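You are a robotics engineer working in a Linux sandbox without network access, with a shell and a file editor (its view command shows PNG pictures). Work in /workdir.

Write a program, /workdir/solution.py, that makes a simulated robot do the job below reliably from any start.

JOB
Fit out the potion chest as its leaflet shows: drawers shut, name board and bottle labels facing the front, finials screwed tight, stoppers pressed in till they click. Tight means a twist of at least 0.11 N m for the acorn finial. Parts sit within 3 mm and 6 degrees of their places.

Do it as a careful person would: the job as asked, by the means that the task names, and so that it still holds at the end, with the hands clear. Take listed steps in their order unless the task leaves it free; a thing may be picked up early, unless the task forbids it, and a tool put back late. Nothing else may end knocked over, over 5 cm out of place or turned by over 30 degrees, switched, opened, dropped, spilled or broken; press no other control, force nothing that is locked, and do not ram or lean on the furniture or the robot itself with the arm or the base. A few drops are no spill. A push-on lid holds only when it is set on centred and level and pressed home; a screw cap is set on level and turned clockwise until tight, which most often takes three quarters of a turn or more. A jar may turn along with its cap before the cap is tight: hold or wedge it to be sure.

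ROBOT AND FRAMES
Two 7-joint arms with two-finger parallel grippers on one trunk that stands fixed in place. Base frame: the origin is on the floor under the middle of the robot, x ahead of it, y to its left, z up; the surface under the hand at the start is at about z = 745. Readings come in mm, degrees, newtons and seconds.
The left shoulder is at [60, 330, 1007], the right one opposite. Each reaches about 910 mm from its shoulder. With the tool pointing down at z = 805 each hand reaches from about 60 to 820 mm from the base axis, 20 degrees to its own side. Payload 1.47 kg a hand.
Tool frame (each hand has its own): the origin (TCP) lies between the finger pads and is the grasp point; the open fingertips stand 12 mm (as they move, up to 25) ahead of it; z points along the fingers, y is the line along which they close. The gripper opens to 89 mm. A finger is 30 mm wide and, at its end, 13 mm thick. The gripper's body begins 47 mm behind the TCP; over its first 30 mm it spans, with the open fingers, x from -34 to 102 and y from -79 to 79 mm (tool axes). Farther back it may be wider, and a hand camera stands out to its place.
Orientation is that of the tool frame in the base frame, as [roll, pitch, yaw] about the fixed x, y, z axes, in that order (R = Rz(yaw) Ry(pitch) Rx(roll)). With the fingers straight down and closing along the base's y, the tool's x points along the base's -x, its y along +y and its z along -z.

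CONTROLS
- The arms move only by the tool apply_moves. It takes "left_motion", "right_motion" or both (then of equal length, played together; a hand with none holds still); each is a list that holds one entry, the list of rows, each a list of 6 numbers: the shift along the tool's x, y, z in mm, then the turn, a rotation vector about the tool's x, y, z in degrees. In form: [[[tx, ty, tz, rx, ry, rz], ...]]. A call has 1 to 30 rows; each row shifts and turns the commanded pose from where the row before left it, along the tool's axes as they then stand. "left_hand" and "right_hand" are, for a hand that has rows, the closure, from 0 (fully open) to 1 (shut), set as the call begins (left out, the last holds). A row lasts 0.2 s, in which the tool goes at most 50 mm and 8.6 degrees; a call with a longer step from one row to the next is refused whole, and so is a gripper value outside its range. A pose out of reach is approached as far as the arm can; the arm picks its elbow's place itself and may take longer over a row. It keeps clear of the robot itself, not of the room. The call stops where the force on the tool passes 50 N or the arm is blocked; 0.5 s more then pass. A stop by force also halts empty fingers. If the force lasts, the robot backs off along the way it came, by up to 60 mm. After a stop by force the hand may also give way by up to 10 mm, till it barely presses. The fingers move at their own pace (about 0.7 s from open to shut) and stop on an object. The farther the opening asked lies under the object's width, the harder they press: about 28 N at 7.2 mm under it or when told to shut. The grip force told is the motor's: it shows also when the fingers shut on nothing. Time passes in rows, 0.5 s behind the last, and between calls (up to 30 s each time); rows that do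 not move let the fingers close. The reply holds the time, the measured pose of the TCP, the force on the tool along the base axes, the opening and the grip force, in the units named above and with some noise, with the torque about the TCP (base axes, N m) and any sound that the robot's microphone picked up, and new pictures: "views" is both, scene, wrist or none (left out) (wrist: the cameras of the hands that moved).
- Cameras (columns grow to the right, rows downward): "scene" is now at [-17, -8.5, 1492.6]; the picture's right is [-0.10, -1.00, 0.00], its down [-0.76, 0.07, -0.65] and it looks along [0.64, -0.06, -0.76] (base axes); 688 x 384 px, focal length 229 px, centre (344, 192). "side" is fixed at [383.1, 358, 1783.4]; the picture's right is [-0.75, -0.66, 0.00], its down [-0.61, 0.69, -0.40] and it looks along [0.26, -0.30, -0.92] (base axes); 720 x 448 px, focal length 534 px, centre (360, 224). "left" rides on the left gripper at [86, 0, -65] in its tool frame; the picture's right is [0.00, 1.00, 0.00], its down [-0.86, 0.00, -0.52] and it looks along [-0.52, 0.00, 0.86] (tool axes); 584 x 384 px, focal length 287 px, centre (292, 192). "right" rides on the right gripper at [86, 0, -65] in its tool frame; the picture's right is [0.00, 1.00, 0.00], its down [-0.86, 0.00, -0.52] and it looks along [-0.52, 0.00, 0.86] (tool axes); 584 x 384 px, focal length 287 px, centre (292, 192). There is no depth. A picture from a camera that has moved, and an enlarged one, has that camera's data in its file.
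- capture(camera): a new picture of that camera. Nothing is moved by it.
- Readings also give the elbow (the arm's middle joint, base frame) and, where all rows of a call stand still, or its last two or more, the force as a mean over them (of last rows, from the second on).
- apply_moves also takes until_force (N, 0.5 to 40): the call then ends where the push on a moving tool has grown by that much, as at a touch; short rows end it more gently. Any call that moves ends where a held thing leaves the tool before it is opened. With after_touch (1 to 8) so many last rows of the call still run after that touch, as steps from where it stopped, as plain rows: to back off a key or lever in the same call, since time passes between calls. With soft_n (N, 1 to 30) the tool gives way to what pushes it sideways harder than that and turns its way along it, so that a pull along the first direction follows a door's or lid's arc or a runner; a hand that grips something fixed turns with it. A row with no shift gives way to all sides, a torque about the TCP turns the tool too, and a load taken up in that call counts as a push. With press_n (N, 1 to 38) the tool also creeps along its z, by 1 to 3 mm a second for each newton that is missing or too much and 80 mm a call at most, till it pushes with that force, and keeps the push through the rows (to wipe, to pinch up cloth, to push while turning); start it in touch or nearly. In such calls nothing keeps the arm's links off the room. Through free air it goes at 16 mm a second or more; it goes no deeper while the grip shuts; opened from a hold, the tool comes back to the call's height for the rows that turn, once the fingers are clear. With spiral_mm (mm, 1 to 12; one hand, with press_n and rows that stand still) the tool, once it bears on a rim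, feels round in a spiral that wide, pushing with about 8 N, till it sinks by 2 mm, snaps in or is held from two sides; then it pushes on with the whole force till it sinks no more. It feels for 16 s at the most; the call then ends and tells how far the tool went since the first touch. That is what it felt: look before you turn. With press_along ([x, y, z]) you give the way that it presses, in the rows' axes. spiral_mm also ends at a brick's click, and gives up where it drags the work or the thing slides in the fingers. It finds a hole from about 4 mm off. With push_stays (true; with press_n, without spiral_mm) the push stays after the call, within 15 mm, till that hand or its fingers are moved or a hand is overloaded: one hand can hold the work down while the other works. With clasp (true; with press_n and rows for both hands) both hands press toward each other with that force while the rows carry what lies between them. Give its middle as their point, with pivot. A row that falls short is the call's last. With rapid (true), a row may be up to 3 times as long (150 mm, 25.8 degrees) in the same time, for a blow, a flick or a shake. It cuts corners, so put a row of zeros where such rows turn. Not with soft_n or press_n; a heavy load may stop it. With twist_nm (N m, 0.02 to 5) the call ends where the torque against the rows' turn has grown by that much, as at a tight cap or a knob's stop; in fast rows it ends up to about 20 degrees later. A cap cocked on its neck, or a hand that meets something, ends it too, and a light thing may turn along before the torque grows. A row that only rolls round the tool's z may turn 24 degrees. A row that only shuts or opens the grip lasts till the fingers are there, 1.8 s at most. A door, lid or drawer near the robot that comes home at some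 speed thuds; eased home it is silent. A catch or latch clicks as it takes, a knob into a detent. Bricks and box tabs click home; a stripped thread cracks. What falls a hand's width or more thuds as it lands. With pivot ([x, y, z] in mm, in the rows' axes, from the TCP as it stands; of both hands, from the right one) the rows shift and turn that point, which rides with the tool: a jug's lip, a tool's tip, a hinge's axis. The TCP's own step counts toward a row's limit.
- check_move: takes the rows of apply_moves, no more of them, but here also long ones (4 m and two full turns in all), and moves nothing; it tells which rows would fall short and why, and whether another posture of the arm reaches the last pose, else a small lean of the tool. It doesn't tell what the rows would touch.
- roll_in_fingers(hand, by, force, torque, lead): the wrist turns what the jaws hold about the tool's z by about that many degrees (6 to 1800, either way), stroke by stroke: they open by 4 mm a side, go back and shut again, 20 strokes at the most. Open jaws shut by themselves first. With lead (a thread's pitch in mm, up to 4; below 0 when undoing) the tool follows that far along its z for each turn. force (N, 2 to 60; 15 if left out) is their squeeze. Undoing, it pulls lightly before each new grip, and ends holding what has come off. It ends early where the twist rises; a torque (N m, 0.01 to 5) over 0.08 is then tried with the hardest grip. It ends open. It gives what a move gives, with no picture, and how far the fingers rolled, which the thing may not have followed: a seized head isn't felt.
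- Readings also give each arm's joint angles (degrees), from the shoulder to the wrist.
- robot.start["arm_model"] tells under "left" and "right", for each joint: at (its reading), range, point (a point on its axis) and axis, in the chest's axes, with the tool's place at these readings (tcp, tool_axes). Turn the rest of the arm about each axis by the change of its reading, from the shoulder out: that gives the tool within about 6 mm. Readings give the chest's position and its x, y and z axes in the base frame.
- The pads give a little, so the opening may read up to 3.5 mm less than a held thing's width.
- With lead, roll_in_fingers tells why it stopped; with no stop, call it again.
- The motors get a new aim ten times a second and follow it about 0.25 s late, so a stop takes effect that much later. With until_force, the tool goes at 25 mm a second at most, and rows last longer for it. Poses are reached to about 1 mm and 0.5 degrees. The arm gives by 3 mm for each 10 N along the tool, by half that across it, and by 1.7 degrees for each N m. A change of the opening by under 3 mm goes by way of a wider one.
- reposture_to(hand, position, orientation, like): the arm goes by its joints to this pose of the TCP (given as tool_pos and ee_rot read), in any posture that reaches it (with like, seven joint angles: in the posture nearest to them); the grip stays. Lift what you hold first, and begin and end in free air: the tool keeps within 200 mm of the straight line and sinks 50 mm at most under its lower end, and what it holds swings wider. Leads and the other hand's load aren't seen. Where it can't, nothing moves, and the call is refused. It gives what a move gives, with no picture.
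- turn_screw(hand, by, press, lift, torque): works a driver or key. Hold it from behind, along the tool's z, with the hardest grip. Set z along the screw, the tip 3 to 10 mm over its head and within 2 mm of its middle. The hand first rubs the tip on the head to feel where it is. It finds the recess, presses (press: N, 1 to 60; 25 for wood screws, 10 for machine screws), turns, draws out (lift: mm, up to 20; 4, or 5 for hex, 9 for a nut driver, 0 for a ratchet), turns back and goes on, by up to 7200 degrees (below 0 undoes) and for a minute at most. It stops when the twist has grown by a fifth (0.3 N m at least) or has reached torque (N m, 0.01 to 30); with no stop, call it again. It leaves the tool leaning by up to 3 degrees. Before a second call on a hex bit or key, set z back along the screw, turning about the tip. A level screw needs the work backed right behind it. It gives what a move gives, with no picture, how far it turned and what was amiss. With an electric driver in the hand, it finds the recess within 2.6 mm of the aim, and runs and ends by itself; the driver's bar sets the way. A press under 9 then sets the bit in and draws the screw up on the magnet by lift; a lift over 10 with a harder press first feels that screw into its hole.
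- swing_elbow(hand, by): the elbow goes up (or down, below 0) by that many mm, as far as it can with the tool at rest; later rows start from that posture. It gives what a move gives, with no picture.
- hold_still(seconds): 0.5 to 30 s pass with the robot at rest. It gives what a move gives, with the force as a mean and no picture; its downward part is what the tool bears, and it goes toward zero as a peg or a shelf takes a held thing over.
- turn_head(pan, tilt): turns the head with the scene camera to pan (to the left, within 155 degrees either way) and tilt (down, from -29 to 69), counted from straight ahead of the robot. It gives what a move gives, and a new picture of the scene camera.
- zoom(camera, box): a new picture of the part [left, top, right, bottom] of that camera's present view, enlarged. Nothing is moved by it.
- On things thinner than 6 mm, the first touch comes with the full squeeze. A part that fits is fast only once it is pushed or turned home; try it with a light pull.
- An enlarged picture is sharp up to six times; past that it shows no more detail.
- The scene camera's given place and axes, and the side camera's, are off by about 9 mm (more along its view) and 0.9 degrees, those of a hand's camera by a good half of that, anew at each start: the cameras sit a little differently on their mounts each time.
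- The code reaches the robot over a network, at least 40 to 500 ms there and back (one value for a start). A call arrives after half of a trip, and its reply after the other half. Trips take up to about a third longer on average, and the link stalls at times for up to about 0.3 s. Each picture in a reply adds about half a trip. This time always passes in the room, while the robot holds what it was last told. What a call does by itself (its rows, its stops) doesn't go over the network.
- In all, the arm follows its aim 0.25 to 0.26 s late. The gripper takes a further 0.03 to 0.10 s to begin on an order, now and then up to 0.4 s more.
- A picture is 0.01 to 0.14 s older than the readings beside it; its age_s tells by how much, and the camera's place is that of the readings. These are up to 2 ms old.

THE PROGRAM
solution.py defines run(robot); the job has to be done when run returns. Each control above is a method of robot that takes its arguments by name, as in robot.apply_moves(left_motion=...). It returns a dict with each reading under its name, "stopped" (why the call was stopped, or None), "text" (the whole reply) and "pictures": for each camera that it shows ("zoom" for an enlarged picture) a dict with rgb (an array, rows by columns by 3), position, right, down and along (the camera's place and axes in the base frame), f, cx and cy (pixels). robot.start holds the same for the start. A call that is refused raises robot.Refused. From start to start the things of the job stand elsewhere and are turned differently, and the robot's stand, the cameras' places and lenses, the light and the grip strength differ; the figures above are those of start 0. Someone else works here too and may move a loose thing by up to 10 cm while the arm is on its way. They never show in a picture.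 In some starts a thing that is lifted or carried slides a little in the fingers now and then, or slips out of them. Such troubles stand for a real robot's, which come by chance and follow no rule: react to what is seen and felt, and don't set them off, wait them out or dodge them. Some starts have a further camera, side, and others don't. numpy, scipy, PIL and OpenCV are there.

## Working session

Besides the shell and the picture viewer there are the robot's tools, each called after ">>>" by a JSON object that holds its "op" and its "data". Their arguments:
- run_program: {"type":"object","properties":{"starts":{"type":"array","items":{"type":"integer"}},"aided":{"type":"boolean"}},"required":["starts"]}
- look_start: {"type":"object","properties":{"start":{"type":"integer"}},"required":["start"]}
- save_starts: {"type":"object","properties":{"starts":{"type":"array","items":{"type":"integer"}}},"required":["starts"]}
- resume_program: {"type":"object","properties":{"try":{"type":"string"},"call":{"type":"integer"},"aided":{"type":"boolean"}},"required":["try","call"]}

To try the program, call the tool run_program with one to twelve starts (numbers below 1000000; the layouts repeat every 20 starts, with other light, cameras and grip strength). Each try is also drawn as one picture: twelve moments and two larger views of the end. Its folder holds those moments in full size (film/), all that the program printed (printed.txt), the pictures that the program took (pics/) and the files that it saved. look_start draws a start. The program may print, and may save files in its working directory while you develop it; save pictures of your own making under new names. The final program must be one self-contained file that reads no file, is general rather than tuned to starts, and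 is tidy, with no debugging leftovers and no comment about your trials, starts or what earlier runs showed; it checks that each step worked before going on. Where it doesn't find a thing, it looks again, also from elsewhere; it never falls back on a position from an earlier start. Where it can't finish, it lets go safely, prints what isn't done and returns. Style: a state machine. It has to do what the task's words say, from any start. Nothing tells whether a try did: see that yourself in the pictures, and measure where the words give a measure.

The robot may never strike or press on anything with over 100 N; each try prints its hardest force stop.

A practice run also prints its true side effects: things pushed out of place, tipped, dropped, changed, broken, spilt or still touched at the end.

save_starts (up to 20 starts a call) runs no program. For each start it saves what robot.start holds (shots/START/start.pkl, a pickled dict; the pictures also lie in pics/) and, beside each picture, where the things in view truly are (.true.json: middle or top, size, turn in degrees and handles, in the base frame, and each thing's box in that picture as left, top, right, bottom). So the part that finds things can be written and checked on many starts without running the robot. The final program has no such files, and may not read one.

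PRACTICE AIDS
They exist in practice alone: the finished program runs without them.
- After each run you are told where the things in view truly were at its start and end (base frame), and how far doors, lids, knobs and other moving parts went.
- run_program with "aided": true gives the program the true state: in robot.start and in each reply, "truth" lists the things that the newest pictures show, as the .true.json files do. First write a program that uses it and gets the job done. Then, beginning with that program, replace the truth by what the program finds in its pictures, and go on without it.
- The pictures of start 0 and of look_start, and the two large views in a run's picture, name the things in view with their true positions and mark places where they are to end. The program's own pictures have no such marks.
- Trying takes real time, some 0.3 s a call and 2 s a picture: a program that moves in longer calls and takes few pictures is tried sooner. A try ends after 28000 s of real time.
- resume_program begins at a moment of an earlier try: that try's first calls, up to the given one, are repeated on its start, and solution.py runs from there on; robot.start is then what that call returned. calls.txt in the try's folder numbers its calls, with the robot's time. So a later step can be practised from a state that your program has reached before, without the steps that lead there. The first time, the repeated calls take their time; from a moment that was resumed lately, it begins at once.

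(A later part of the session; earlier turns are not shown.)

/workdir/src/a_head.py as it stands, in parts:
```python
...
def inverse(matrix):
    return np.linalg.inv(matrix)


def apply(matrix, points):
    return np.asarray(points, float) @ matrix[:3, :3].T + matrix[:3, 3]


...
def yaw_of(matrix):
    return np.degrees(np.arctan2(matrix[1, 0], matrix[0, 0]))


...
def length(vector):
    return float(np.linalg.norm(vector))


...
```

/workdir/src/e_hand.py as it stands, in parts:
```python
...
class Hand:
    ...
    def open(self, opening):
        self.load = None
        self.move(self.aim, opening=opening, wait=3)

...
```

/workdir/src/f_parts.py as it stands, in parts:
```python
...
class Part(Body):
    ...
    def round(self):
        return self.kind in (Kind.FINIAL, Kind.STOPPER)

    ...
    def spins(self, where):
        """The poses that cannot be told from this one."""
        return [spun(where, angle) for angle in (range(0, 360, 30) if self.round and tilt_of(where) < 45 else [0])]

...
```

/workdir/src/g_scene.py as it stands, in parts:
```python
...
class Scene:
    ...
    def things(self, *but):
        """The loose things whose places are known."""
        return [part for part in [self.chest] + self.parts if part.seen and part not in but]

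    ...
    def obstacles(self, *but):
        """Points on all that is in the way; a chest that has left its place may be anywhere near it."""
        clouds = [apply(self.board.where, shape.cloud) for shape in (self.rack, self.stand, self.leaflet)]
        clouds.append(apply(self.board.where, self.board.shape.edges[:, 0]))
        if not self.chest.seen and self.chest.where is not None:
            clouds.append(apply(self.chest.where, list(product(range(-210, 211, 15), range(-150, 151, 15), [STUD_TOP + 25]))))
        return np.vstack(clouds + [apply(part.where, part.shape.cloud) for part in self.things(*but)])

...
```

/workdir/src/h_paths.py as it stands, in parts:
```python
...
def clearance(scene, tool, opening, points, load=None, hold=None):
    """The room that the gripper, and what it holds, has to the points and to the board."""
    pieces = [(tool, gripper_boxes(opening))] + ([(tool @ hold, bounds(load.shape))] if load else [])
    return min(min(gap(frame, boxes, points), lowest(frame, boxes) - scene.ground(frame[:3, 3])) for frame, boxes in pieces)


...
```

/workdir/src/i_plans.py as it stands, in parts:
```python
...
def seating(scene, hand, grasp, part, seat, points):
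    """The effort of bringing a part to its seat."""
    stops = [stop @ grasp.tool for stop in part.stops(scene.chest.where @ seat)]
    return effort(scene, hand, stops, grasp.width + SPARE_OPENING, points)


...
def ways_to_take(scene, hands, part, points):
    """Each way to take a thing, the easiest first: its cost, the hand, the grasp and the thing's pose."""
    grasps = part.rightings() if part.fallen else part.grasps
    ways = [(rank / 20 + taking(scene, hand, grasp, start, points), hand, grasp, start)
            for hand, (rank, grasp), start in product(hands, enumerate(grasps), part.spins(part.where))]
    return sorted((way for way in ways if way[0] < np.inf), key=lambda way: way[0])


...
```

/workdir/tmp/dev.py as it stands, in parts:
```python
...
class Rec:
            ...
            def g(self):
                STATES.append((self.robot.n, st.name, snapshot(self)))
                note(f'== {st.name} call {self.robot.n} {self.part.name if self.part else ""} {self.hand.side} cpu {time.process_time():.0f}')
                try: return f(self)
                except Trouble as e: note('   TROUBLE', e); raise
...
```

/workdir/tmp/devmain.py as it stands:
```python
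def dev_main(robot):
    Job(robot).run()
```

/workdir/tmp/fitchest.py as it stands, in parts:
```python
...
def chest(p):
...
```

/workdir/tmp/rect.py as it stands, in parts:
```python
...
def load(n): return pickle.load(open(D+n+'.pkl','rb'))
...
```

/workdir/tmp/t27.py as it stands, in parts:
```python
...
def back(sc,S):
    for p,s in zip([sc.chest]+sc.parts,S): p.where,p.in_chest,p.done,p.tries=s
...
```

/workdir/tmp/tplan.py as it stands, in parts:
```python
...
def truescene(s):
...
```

```bash
cd /workdir; for f in runs/03[12]*/trace.txt; do awk '/^== SCREW/{if(s)printf "%d ",s; s=0} /fingers rolled/{match($0,/rolled: [0-9.]+/); s+=substr($0,RSTART+8,RLENGTH-8)} END{printf "%d | ",s}' $f; done; echo; cat runs/03[12]*/trace.txt | grep -o "heard[^']*" | sed 's/[0-9.]\+/N/g' | sort | uniq -c; python - <<'E'
import pickle
s,l=pickle.load(open('/workdir/runs/032_start99/log.pkl','rb'))
for n,kw,r in l:
    if n=='roll_in_fingers' and r['stopped']: print([k for k in r if not k.startswith(('left','right'))],r.get('fingers rolled'),r['right_wrist_torque'],r['text'][-300:])
E
```

```text
2130 2126 | 2124 2113 | 0 | 2171 2112 | 2307 2127 | 0 | 0 | 0 | 2162 2128 | 2162 2129 | 2162 2130 | 0 | 2127 2171 | 2128 2130 | 2162 2116 | 2128 2162 | 0 | 2129 | 2127 2162 | 2126 2129 | 2129 2135 | 2127 2162 | 2127 2113 | 2127 2172 11 | 
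     67 heard: snap
      2 heard: thud
['stopped', 'text', 'time', 'chest position', 'chest axes', 'head pan, tilt', 'fingers rolled', 'strokes', 'truth', 'pictures'] 687.0 [-0.01, -0.03, -0.04] 20.0, 10.7, 3.1, 102.8, 0.5, 65.7, 96.3]
right_elbow: [157.7, -289.2, 1287.1]
chest position: [0.0, 0.1, 1007.2]
chest axes: [[1.0, 0.0, 0.0], [0.0, 1.0, 0.0], [0.0, 0.0, 1.0]]
head pan, tilt: [-22.6, 46.1]
fingers rolled: 687.0
strokes: 6
stopped: the twist at the wrist rose to the torque asked for
['stopped', 'text', 'time', 'chest position', 'chest axes', 'head pan, tilt', 'fingers rolled', 'strokes', 'truth', 'pictures'] 12.0 [0.04, -0.05, 0.0] [0.2, 3.1, 1.5, 111.9, -0.5, 64.3, -38.1]
right_elbow: [125.3, -329.5, 1299.4]
chest position: [0.0, 0.1, 1007.2]
chest axes: [[1.0, 0.0, 0.0], [0.0, 1.0, 0.0], [0.0, 0.0, 1.0]]
head pan, tilt: [-22.6, 46.1]
fingers rolled: 12.0
strokes: 2
stopped: the twist at the wrist rose to the torque asked for
['stopped', 'text', 'time', 'chest position', 'chest axes', 'head pan, tilt', 'fingers rolled', 'strokes', 'truth', 'pictures'] 11.0 [0.01, 0.0, -0.01] [-1.7, 5.0, 3.5, 110.3, 0.7, 66.0, 101.6]
right_elbow: [137.5, -327.8, 1297.2]
chest position: [0.0, 0.1, 1007.2]
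chest axes: [[1.0, 0.0, 0.0], [0.0, 1.0, 0.0], [0.0, 0.0, 1.0]]
head pan, tilt: [-22.6, 46.1]
fingers rolled: 11.0
strokes: 2
stopped: the twist at the wrist rose to the torque asked for
```

```bash
cd /workdir/tmp; cat a.txt b.txt
```

```text
10: D (4 [right ] [red bo]) (4 [right ] D) (5 D) >
   moved teal bottle's stopper to [ 56. -59.]: teal bottle's stopper FAIL
   moved red bottle's stopper to [183. -56.]: red bottle's stopper FAIL 454s
11: 91s
12: (0 D) D (5 D) 92s
13:
   moved pink drawer to [-191.  -79.]: [red bo] pink drawer FAIL (5 [teal b]) 81s
14: (5 D) 85s
15:
   moved pink drawer to [-171.  -57.]: [red bo] D [purple] pink drawer FAIL > (7 [orange]) > 108s
16: 86s
17: (5 D)
   moved purple bottle to [-138.   31.]: purple bottle FAIL 81s
18: (0 D) D (4 D) 104s
```

```bash
cd /workdir/tmp; ps aux | grep t27 | head -3; cat > t28.py <<'E'
from t27 import *
for f in sys.argv[1:]:
    s,S,i=pickle.load(open(f,'rb'));sc,H=truescene(s);back(sc,S);part=sc.parts[i];pts=sc.obstacles(part)
    b=inverse(sc.board.where);print(f,part.name,part.where[:3,3],apply(b,part.where[:3,3]),round(yaw_of(b@part.where)),'chest',(b@sc.chest.where)[:2,3],round(yaw_of(b@sc.chest.where)))
    print('  near',[(p.name,apply(b,p.middle)[:2].round()) for p in sc.things(part) if length((p.middle-part.middle)[:2])<110])
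    w=ways_to_take(sc,H,part,pts);print('  ways',[(round(c,2),h.side[0],part.grasps.index(g),round(yaw_of(s))) for c,h,g,s in w][:8])
    print('  clear',[[round(clearance(sc,sp@g.tool,g.width+8,pts),1) for sp in part.spins(part.where)] for g in part.grasps])
    print('  seat',[[min(round(seating(sc,h,g,part,seat,pts),1) for seat in part.seats) for g in part.grasps] for h in H])
E
python t28.py fail_*.pkl | sed 's/np.float64//g; s/array//g; s/  */ /g; s/(\([-0-9.]*\))/\1/g'
```

```text
agent     3747  0.0  0.0   7696  3244 ?        S    18:46   0:00 timeout 2400 python t27.py 1 0 1 2 3 4 5 6 7 8 9
agent     3748  0.0  0.0   7696  3212 ?        S    18:46   0:00 timeout 2400 python t27.py 1 10 11 12 13 14 15 16 17 18 19
fail_1_0_10_1.pkl purple bottle's stopper [512.59 -9.5 754.3 ] [ 7.41 -61.91 0. ] -163 chest [138.58 -20.14] 1
 near [('pink drawer', ([ 73., -30.])), ('left finial', ([40., 17.])), ('purple bottle', ([ 64., -35.]))]
 ways []
 clear [[0.0, 0.0, 0.0, 0.0, 0.0, 0.0, 0.0, 0.0, 0.0, 0.0, 0.0, 0.0], [0.0, 0.0, 0.0, 0.0, 0.0, 0.0, 0.0, 0.0, 0.0, 0.0, 0.0, 0.0]]
 seat [[1.0, 0.8], [1.1, 0.9]]
fail_1_0_11_0.pkl teal bottle's stopper [483.39 -99.03 754.3 ] [ 95.28 -95.76 0. ] -165 chest [138.19 -21.27] 1
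 near [('chest', ([138., -20.])), ('pink drawer', ([ 72., -30.])), ('cream drawer', ([138., -29.])), ('purple bottle', ([ 63., -36.])), ('teal bottle', ([113., -35.])), ('orange bottle', ([163., -34.])), ("purple bottle's stopper", ([ 63., -35.])), ("orange bottle's stopper", ([ 169., -136.]))]
 ways []
 clear [[0.0, 0.0, 0.0, 0.0, 0.0, 0.0, 0.0, 0.0, 0.0, 0.0, 0.0, 0.0], [0.0, 0.0, 0.0, 0.0, 0.0, 0.0, 0.0, 0.0, 0.0, 0.0, 0.0, 0.0]]
 seat [[1.2, 1.0], [1.0, 0.8]]
fail_1_0_11_1.pkl teal bottle's stopper [ 478.86 -123.19 754.3 ] [ 119.18 -101.56 0. ] 160 chest [138.19 -21.27] 1
 near [('chest', ([138., -20.])), ('pink drawer', ([ 72., -30.])), ('cream drawer', ([138., -29.])), ('purple bottle', ([ 63., -36.])), ('teal bottle', ([113., -35.])), ('orange bottle', ([163., -34.])), ("purple bottle's stopper", ([ 63., -35.])), ("orange bottle's stopper", ([ 169., -136.]))]
 ways []
 clear [[0.0, 0.0, 0.0, 0.0, 0.0, 0.0, 0.0, 0.1, 0.0, 0.0, 0.0, 0.0], [0.0, 0.0, 0.0, 0.0, 0.0, 0.0, 0.0, 0.1, 0.0, 0.0, 0.0, 0.0]]
 seat [[1.2, 1.0], [1.0, 0.8]]
fail_1_0_11_2.pkl teal bottle's stopper [475.51 -65.7 754.3 ] [ 61.59 -101.89 0. ] -170 chest [138.19 -21.27] 1
 near [('pink drawer', ([ 72., -30.])), ('cream drawer', ([138., -29.])), ('purple bottle', ([ 63., -36.])), ('teal bottle', ([113., -35.])), ("purple bottle's stopper", ([ 63., -35.]))]
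 ways []
 clear [[0.0, 0.0, 0.0, 0.0, 0.0, 0.0, 0.0, 0.0, 0.0, 0.0, 0.0, 0.0], [0.0, 0.0, 0.0, 0.0, 0.0, 0.0, 0.0, 0.0, 0.0, 0.0, 0.0, 0.0]]
 seat [[1.2, 1.0], [1.0, 0.8]]
fail_1_0_12_0.pkl orange bottle's stopper [ 492.06 -170.14 754.3 ] [166.76 -90.83 0. ] 155 chest [138.32 -20.98] 1
 near [('chest', ([138., -20.])), ('cream drawer', ([138., -29.])), ('blue drawer', ([205., -28.])), ('teal bottle', ([114., -35.])), ('orange bottle', ([164., -34.])), ('red bottle', ([214., -33.])), ("teal bottle's stopper", ([114., -35.])), ("red bottle's stopper", ([ 228., -136.]))]
 ways []
 clear [[0.0, 0.0, 0.0, 0.0, 0.0, 0.0, 0.0, 0.0, 0.0, 0.0, 0.0, 0.0], [0.0, 0.0, 0.0, 0.0, 0.0, 0.0, 0.0, 0.0, 0.0, 0.0, 0.0, 0.0]]
 seat [[inf, inf], [1.1, 0.8]]
fail_1_0_9_0.pkl red bottle [565.12 17.97 754.3 ] [-17.28 -8.03 0. ] 88 chest [138.52 -20.25] 1
 near [('pink drawer', ([ 72., -29.])), ('left finial', ([40., 17.])), ('purple bottle', ([ 64., -35.]))]
 ways []
 clear [[0.0], [0.0], [0.0], [0.0], [0.0], [0.0], [0.0], [0.0], [0.0], [0.0]]
 seat [[inf, inf, inf, inf, inf, inf, inf, inf, inf, 1.3], [1.5, inf, 1.5, inf, 1.4, inf, inf, 0.7, 0.7, 0.8]]
fail_1_0_9_2.pkl red bottle [597.19 -5.71 754.3 ] [ 8.06 22.76 0. ] 103 chest [138.52 -20.25] 1
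 near [('pink drawer', ([ 72., -29.])), ('left finial', ([40., 17.])), ('purple bottle', ([ 64., -35.]))]
 ways []
 clear [[0.0], [0.0], [0.0], [0.0], [0.0], [0.0], [0.0], [0.0], [0.0], [0.0]]
 seat [[inf, inf, inf, inf, inf, inf, inf, inf, inf, 1.3], [1.5, inf, 1.5, inf, 1.4, inf, inf, 0.7, 0.7, 0.8]]
fail_1_10_11_1.pkl teal bottle's stopper [513.98 -2.1 754.3 ] [ 56. -58.95 0. ] 173 chest [161.24 13.44] 1
 near [('pink drawer', ([95., 4.])), ('left finial', ([63., 51.])), ('purple bottle', ([86., -1.])), ('teal bottle', ([136., -0.])), ("purple bottle's stopper", ([86., -1.]))]
 ways []
 clear [[0.0, 0.0, 0.0, 0.0, 0.0, 0.0, 0.0, 0.0, 0.0, 0.0, 0.0, 0.0], [0.0, 0.0, 0.0, 0.0, 0.0, 0.0, 0.0, 0.0, 0.0, 0.0, 0.0, 0.0]]
 seat [[1.3, 1.0], [1.0, 0.8]]
fail_1_10_13_0.pkl red bottle's stopper [ 512.53 -129.63 754.3 ] [183.5 -55.95 0. ] -179 chest [160.53 13.77] 1
 near [('chest', ([161., 15.])), ('pink drawer', ([94., 5.])), ('cream drawer', ([161., 6.])), ('blue drawer', ([227., 7.])), ('teal bottle', ([136., 0.])), ('orange bottle', ([186., 1.])), ('red bottle', ([236., 2.])), ("teal bottle's stopper", ([136., 0.])), ("orange bottle's stopper", ([186., 1.]))]
 ways []
 clear [[0.0, 0.0, 0.0, 0.0, 0.0, 0.0, 0.0, 0.0, 0.0, 0.0, 0.0, 0.0], [0.0, 0.0, 0.0, 0.0, 0.0, 0.0, 0.0, 0.0, 0.0, 0.0, 0.0, 0.0]]
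 seat [[inf, inf], [1.0, 0.8]]
fail_1_13_0_0.pkl pink drawer [382.69 83.31 754.3 ] [-190.8 -79.02 0. ] -1 chest [139.51 101.32] 0
 near [('blue drawer', ([-251., -98.]))]
 ways []
 clear [[0.0], [0.0]]
 seat [[1.4, 0.8], [1.5, 0.8]]
fail_1_15_0_0.pkl pink drawer [465.94 109.78 754.3 ] [-171.42 -57.46 0. ] -5 chest [141.55 102.96] 0
 near [('blue drawer', ([-266., -71.])), ('purple bottle', ([-180., 34.])), ('red bottle', ([-101., -5.]))]
 ways []
 clear [[0.0], [0.0]]
 seat [[1.4, 0.8], [1.5, 0.8]]
fail_1_17_6_1.pkl purple bottle [443.58 186.15 754.3 ] [-137.96 31.36 0. ] 61 chest [138.54 100.09] 1
 near [('teal bottle', ([-130., 66.])), ('orange bottle', ([-234., 71.])), ('red bottle', ([-101., -6.]))]
 ways []
 clear [[0.0], [0.0], [0.0], [0.0], [0.0], [0.0], [0.0], [0.0], [0.0], [0.0]]
 seat [[1.3, 1.2, 1.3, 1.2, inf, 0.2, 0.1, 0.3, 0.1, 0.4], [1.3, 1.4, 1.2, 1.5, inf, 0.2, 0.3, 0.2, 0.4, 0.1]]
```

```bash
cd /workdir; pgrep -af t27.py; ls; wc -l src/*; cat build.sh; tail -n 30 tmp/a.txt tmp/b.txt; ls tmp/fail_*
```

```text
3747 timeout 2400 python t27.py 1 0 1 2 3 4 5 6 7 8 9
__pycache__
build.sh
pics
runs
shots
solution.py
src
start0
tmp
   198 src/a_head.py
    82 src/b_colours.py
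   120 src/c_models.py
   252 src/d_vision.py
   201 src/e_hand.py
   129 src/f_parts.py
   210 src/g_scene.py
    94 src/h_paths.py
   250 src/i_plans.py
   553 src/j_job.py
     4 src/z_run.py
  2093 total
#!/bin/bash
# build.sh final | dev [main file]
cd /workdir
cat src/[a-y]_*.py > solution.py
if [ "$1" != final ]; then cat tmp/dev.py ${2:-tmp/devmain.py} >> solution.py; else cat src/z_run.py >> solution.py; fi
python -m py_compile solution.py && wc -l solution.py
==> tmp/a.txt <==

==> tmp/b.txt <==
10: D (4 [right ] [red bo]) (4 [right ] D) (5 D) >
   moved teal bottle's stopper to [ 56. -59.]: teal bottle's stopper FAIL
   moved red bottle's stopper to [183. -56.]: red bottle's stopper FAIL 454s
11: 91s
12: (0 D) D (5 D) 92s
13:
   moved pink drawer to [-191.  -79.]: [red bo] pink drawer FAIL (5 [teal b]) 81s
14: (5 D) 85s
15:
   moved pink drawer to [-171.  -57.]: [red bo] D [purple] pink drawer FAIL > (7 [orange]) > 108s
16: 86s
17: (5 D)
   moved purple bottle to [-138.   31.]: purple bottle FAIL 81s
18: (0 D) D (4 D) 104s
19: (0 D) D 107s
tmp/fail_1_0_10_1.pkl
tmp/fail_1_0_11_0.pkl
tmp/fail_1_0_11_1.pkl
tmp/fail_1_0_11_2.pkl
tmp/fail_1_0_12_0.pkl
tmp/fail_1_0_9_0.pkl
tmp/fail_1_0_9_2.pkl
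tmp/fail_1_10_11_1.pkl
tmp/fail_1_10_13_0.pkl
tmp/fail_1_13_0_0.pkl
tmp/fail_1_15_0_0.pkl
tmp/fail_1_17_6_1.pkl
```

```bash
cd /workdir; cat src/i_plans.py
```

```text
# --------------------------------------------------------------------- plans

HOVER = 78.0
DRAG_COST = 2.0
SPARE_OPENING = 8.0
MOST_TRIES = 8


@dataclass
class Plan:
    """Which hand takes a thing and by which grasp, and where it brings it."""
    hand: Hand
    grasp: Grasp
    start: np.ndarray
    seat: np.ndarray = None         # in the chest's axes
    spot: np.ndarray = None         # instead of the seat, a pose on the board


def effort(scene, hand, stops, opening, points):
    """What it costs a hand to go straight from each tool pose to the next; infinite where it cannot."""
    wrists, room = [], np.inf
    for tool in stops[::-1]:
        room = min(room, clearance(scene, tool, opening, points))
        joints = hand.posture(tool) if room >= 1 else None
        if joints is None:
            return np.inf
        wrists.append(joints[6])
        room = min(room, arm_room(scene, hand, joints, points))
    passed = [tool for first, last in zip(stops, stops[1:]) for tool in between(first, last, 15, 5)[:-1]]
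    room = min([room] + [clearance(scene, tool, opening, points) for tool in passed])
    if room < 1 or np.ptp(wrists) > 60:
        return np.inf
    return max(12 - room, 0) / 8 + (np.abs(wrists).max() / 200) ** 4 + max(hand.stretch(stops[0]) - 560, 0) / 150


def taking(scene, hand, grasp, where, points):
    """The effort of taking a thing from a pose, or of setting it down there."""
    tool = where @ grasp.tool
    return effort(scene, hand, [raised(tool, HOVER), tool], grasp.width + SPARE_OPENING, points)


def seating(scene, hand, grasp, part, seat, points):
    """The effort of bringing a part to its seat."""
    stops = [stop @ grasp.tool for stop in part.stops(scene.chest.where @ seat)]
    return effort(scene, hand, stops, grasp.width + SPARE_OPENING, points)


def easiest(poses, cost):
    """The lowest cost among the poses, and its pose."""
    return min(((cost(where), where) for where in poses), key=lambda entry: entry[0])


def ways_to_take(scene, hands, part, points):
    """Each way to take a thing, the easiest first: its cost, the hand, the grasp and the thing's pose."""
    grasps = part.rightings() if part.fallen else part.grasps
    ways = [(rank / 20 + taking(scene, hand, grasp, start, points), hand, grasp, start)
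            for hand, (rank, grasp), start in product(hands, enumerate(grasps), part.spins(part.where))]
    return sorted((way for way in ways if way[0] < np.inf), key=lambda way: way[0])


def free_spots(scene, near, room, *but):
    """Points on the board with this much room all round, the nearest first."""
    points = scene.obstacles(*but)[::3, :2]
    grid = apply(scene.board.where, [(u, v, 0) for u, v in product(range(-260, 261, 20), range(-120, 121, 20))])
    return [spot for spot in sorted(grid, key=lambda spot: length(spot[:2] - near[:2]))
            if np.linalg.norm(points - spot[:2], axis=1).min() > room]


def plan_relay(scene, part, starters, finishers, rest, near):
    """A plan to put a part, as it rests at a pose, on a free spot near a point, where one of the finishers can take it."""
    points, middle = scene.obstacles(part), apply(rest, part.shape.middle)
    rest = pose(-np.r_[middle[:2], scene.ground(middle)]) @ rest
    radius = np.linalg.norm(apply(rest, part.shape.corners)[:, :2], axis=1).max()

    def can(hand, grasp, where):
        return hand.at_ease(raised(where @ grasp.tool, HOVER)) and taking(scene, hand, grasp, where, points) < 2.5

    for point, yaw in product(free_spots(scene, near, radius + 30, part)[:120:2], range(0, 360, 30)):
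        spot = upright(point, yaw) @ rest
        if any(can(hand, grasp, spin) for hand, grasp in finishers for spin in part.spins(spot)):
            for _, hand, grasp, where in starters[:12]:
                if can(hand, grasp, spot):
                    return Plan(hand, grasp, where, spot=spot)
    return None


def plan_part(scene, hands, part):
    """The easiest way to bring a part to its seat, or else to a spot from which it can be brought there."""
    points = scene.obstacles(part)
    holder = next((hand for hand in hands if hand.load is part), None)
    starters = [(0.0, holder, holder.grasp, part.where)] if holder else ways_to_take(scene, hands, part, points)

    @lru_cache(maxsize=None)
    def seat_by(hand, grasp):
        if grasp.sideways and not part.round:
            return np.inf, None
        return easiest(part.seats, lambda seat: seating(scene, hand, grasp, part, seat, points))

    def stands(grasp):
        """Whether the gripper stays clear of the board as it stands the part up."""
        return lowest(grasp.tool, gripper_boxes(grasp.width)) > 1

    direct = [(first + second, Plan(hand, grasp, where, seat=seat)) for first, hand, grasp, where in starters
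              for second, seat in [seat_by(hand, grasp)] if second < np.inf]
    if direct or not starters:
        return min(direct, key=lambda entry: entry[0], default=(0, None))[1]

    standers = [starter for starter in starters if stands(starter[2])]
    finishers = [(hand, grasp) for grasp in part.grasps for hand in hands if seat_by(hand, grasp)[0] < np.inf][:4]
    plan = standers and plan_relay(scene, part, standers, finishers, upright(scene.board.where[:3, 3]), scene.chest.middle)
    if plan or not part.fallen:
        return plan or None
    finishers = [(hand, grasp) for grasp in part.rightings() for hand in hands
                 if (seat_by(hand, grasp)[0] < np.inf if part.round else stands(grasp))][:4]
    return plan_relay(scene, part, starters, finishers, scene.resting(part, part.where), part.middle)


def plan_aside(scene, hands, part):
    """The nearest loose thing that can be moved out of a part's way, and the plan for that."""
    loose = [other for other in scene.things(part, scene.chest, *scene.fittings()) if other.kind is not Kind.NAME_BOARD]
    for other in sorted(loose, key=lambda other: length(other.middle - part.middle)):
        if length(other.middle - part.middle) < 130:
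            starters = ways_to_take(scene, hands, other, scene.obstacles(other))
            away = part.middle + 220 * unit(scene.board.middle - part.middle)
            plan = plan_relay(scene, other, starters, [starter[1:3] for starter in starters[:2]],
                              scene.resting(other, other.where), away)
            if plan:
                return other, plan
    return part, None


def plan_push(scene, hands, part):
    """The easiest way to push a drawer home by its knob, with the shut fingers."""
    seat, points = scene.chest.where @ part.seat, scene.obstacles(part)
    knob = (0, -DRAWER_HALF[1] - KNOB_LENGTH - 15, KNOB_HEIGHT)
    start = part.out(seat, part.short + 12)
    ways = [(rank + effort(scene, hand, [stop @ push.tool for stop in (raised(start, HOVER), start, seat)], 0, points),
             Plan(hand, push, start, seat=part.seat))
            for rank, hand in enumerate(hands) for push in pinches(knob, 0, 7, [-90]) + pinches(knob, 0, 7, [90], [-15])]
    cost, plan = min(ways, key=lambda way: way[0])
    if cost == np.inf:
        raise Trouble(f"there is no room to shut the {part.name}")
    return plan


def handovers(part, hands, where, ways, can):
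    """The cost of a part changing hands with the chest at a pose; infinite where no hand can get to its seat."""
    seats = [where @ seat for seat in part.seats[::3]]

    def brings(hand, grasp):
        return any(all(can(hand, stop @ grasp.tool) for stop in part.stops(seat)) for seat in seats)

    if any(brings(hand, grasp) for hand, grasp in {(hand, grasp) for _, hand, grasp, _ in ways}):
        return 0.0
    if any(brings(hand, grasp) for grasp, hand in product(part.grasps, hands)):
        return 4.0 if part.kind in (Kind.NAME_BOARD, Kind.STOPPER) else 1.0
    return np.inf


def chest_cost(hands, where, takers, can):
    """The cost of fitting out the chest at a pose; once the drawers are in, it may be dragged again."""
    costs = {part: handovers(part, hands, where, ways, can) for part, ways in takers.items()}
    drawers = [cost for part, cost in costs.items() if part.kind is Kind.DRAWER]
    others = sum(cost for part, cost in costs.items() if part.kind is not Kind.DRAWER)
    return sum(drawers) + min(others, DRAG_COST) if drawers else others


def drawer_room(scene, where, points):
    """The room before the chest at a pose for the drawers that are still to be brought in."""
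    drawers = [part for part in scene.parts if part.kind is Kind.DRAWER and part.in_chest is None]
    return min((gap(part.out(where @ part.seat, part.entry + 6), bounds(part.shape), points) for part in drawers), default=np.inf)


def leaves_room(scene, where, takers, dearer):
    """Whether the chest, fitted out at a pose, makes it no more than so much dearer to take the parts that lie about."""
    points = apply(where, np.vstack([scene.chest.shape.cloud] + [apply(part.seat, part.shape.corners) for part in scene.parts]))
    return all(any(taking(scene, hand, grasp, start, points) < cost + dearer for cost, hand, grasp, start in ways)
               for ways in takers.values() if ways)


def drag_path(scene, goal):
    return [scene.chest.where] + between(scene.chest.where, goal, 6, 3)


def plan_drag(scene, hands, goal, points):
    """The hand and grasp that drag the chest farthest towards a pose, or None where its way is not clear."""
    path, outline = drag_path(scene, goal)[::-1][::3][::-1], bounds(scene.chest.shape)
    least = min(8, gap(scene.chest.where, outline, points) - 1)
    if any(gap(where, outline, points) < least for where in path):
        return None
    fitted = np.vstack([points] + [apply(part.where, part.shape.cloud) for part in scene.fittings()])
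    options = []
    for cost, hand, grasp, _ in ways_to_take(scene, hands, scene.chest, fitted):
        reached, wrist = 0, None
        for where in path:
            joints = hand.posture(where @ grasp.tool)
            if joints is None or abs(joints[6] - (wrist or joints[6])) > 40 or taking(scene, hand, grasp, where, points) > 3:
                break
            reached, wrist = reached + 1, joints[6]
        if reached > 0.3 * len(path):
            options.append((cost - reached, Plan(hand, grasp, scene.chest.where, spot=path[reached - 1])))
    return min(options, key=lambda entry: entry[0])[1] if options else None


def plan_chest(scene, hands, must=False):
    """A plan to drag the chest to where it is easier to fit out, or None where it had better stay.

    A drag ends a few mm off its goal, so more is asked of a goal than of the place where the chest stands.
    """
    chest, riders = scene.chest, scene.fittings()
    if chest.tries >= MOST_TRIES:
        return None
    points = scene.obstacles(chest, *riders)
    loose = [part for part in scene.parts if part.seen and part not in riders]
    takers = {part: ways_to_take(scene, hands, part, scene.obstacles(chest, *riders, *loose[:index + 1]))
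              for index, part in enumerate(loose)}
    fit_to_stay = not must and drawer_room(scene, chest.where, points) > 3 and leaves_room(scene, chest.where, takers, 1.1)
    staying = chest_cost(hands, chest.where, takers, Hand.reaches) if fit_to_stay else np.inf
    if staying <= DRAG_COST:
        return None
    options = []
    for u, v, yaw in product(range(-100, 221, 20), range(-50, 111, 15), (0, 15, -15, 30, -30)):
        where = scene.board.where @ upright((u, v, 0), yaw)
        shift, turn = difference(chest.where, where)
        if (length(shift) > 15 or length(turn) > 10) and min(gap(where, bounds(chest.shape), points),
                                                             drawer_room(scene, where, points)) > 12:
            toil = DRAG_COST + length(shift) / 300 + length(turn) / 200 + abs(yaw) / 100
            options.append((toil + chest_cost(hands, where, takers, Hand.at_ease), where))
    options = sorted((option for option in options if option[0] < staying), key=lambda option: option[0])
    plans = (plan_drag(scene, hands, where, points) for dearer in (0.05, 1.1) for _, where in options
             if leaves_room(scene, where, takers, dearer))
    return next((plan for plan in plans if plan), None)


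def make_room(scene, hands, part):
    """For a part that cannot be fitted as things stand: what to move, the chest or a neighbour, and the plan for that."""
    free_of_chest = ways_to_take(scene, hands, part, scene.obstacles(part, scene.chest, *scene.fittings()))
    drag = free_of_chest and plan_chest(scene, hands, must=True)
    return (scene.chest, drag) if drag else plan_aside(scene, hands, part)


def plan_rest(scene, hand):
    """A plan to put what a hand holds on a free spot nearby, the same way up as it was taken."""
    part, way = hand.load, (hand, hand.grasp)
    plan = plan_relay(scene, part, [(0.0, *way, part.where)], [way], scene.resting(part, hand.origin), part.middle)
    if not plan:
        raise Trouble(f"there is no room to set the {part.name} down")
    return plan
```

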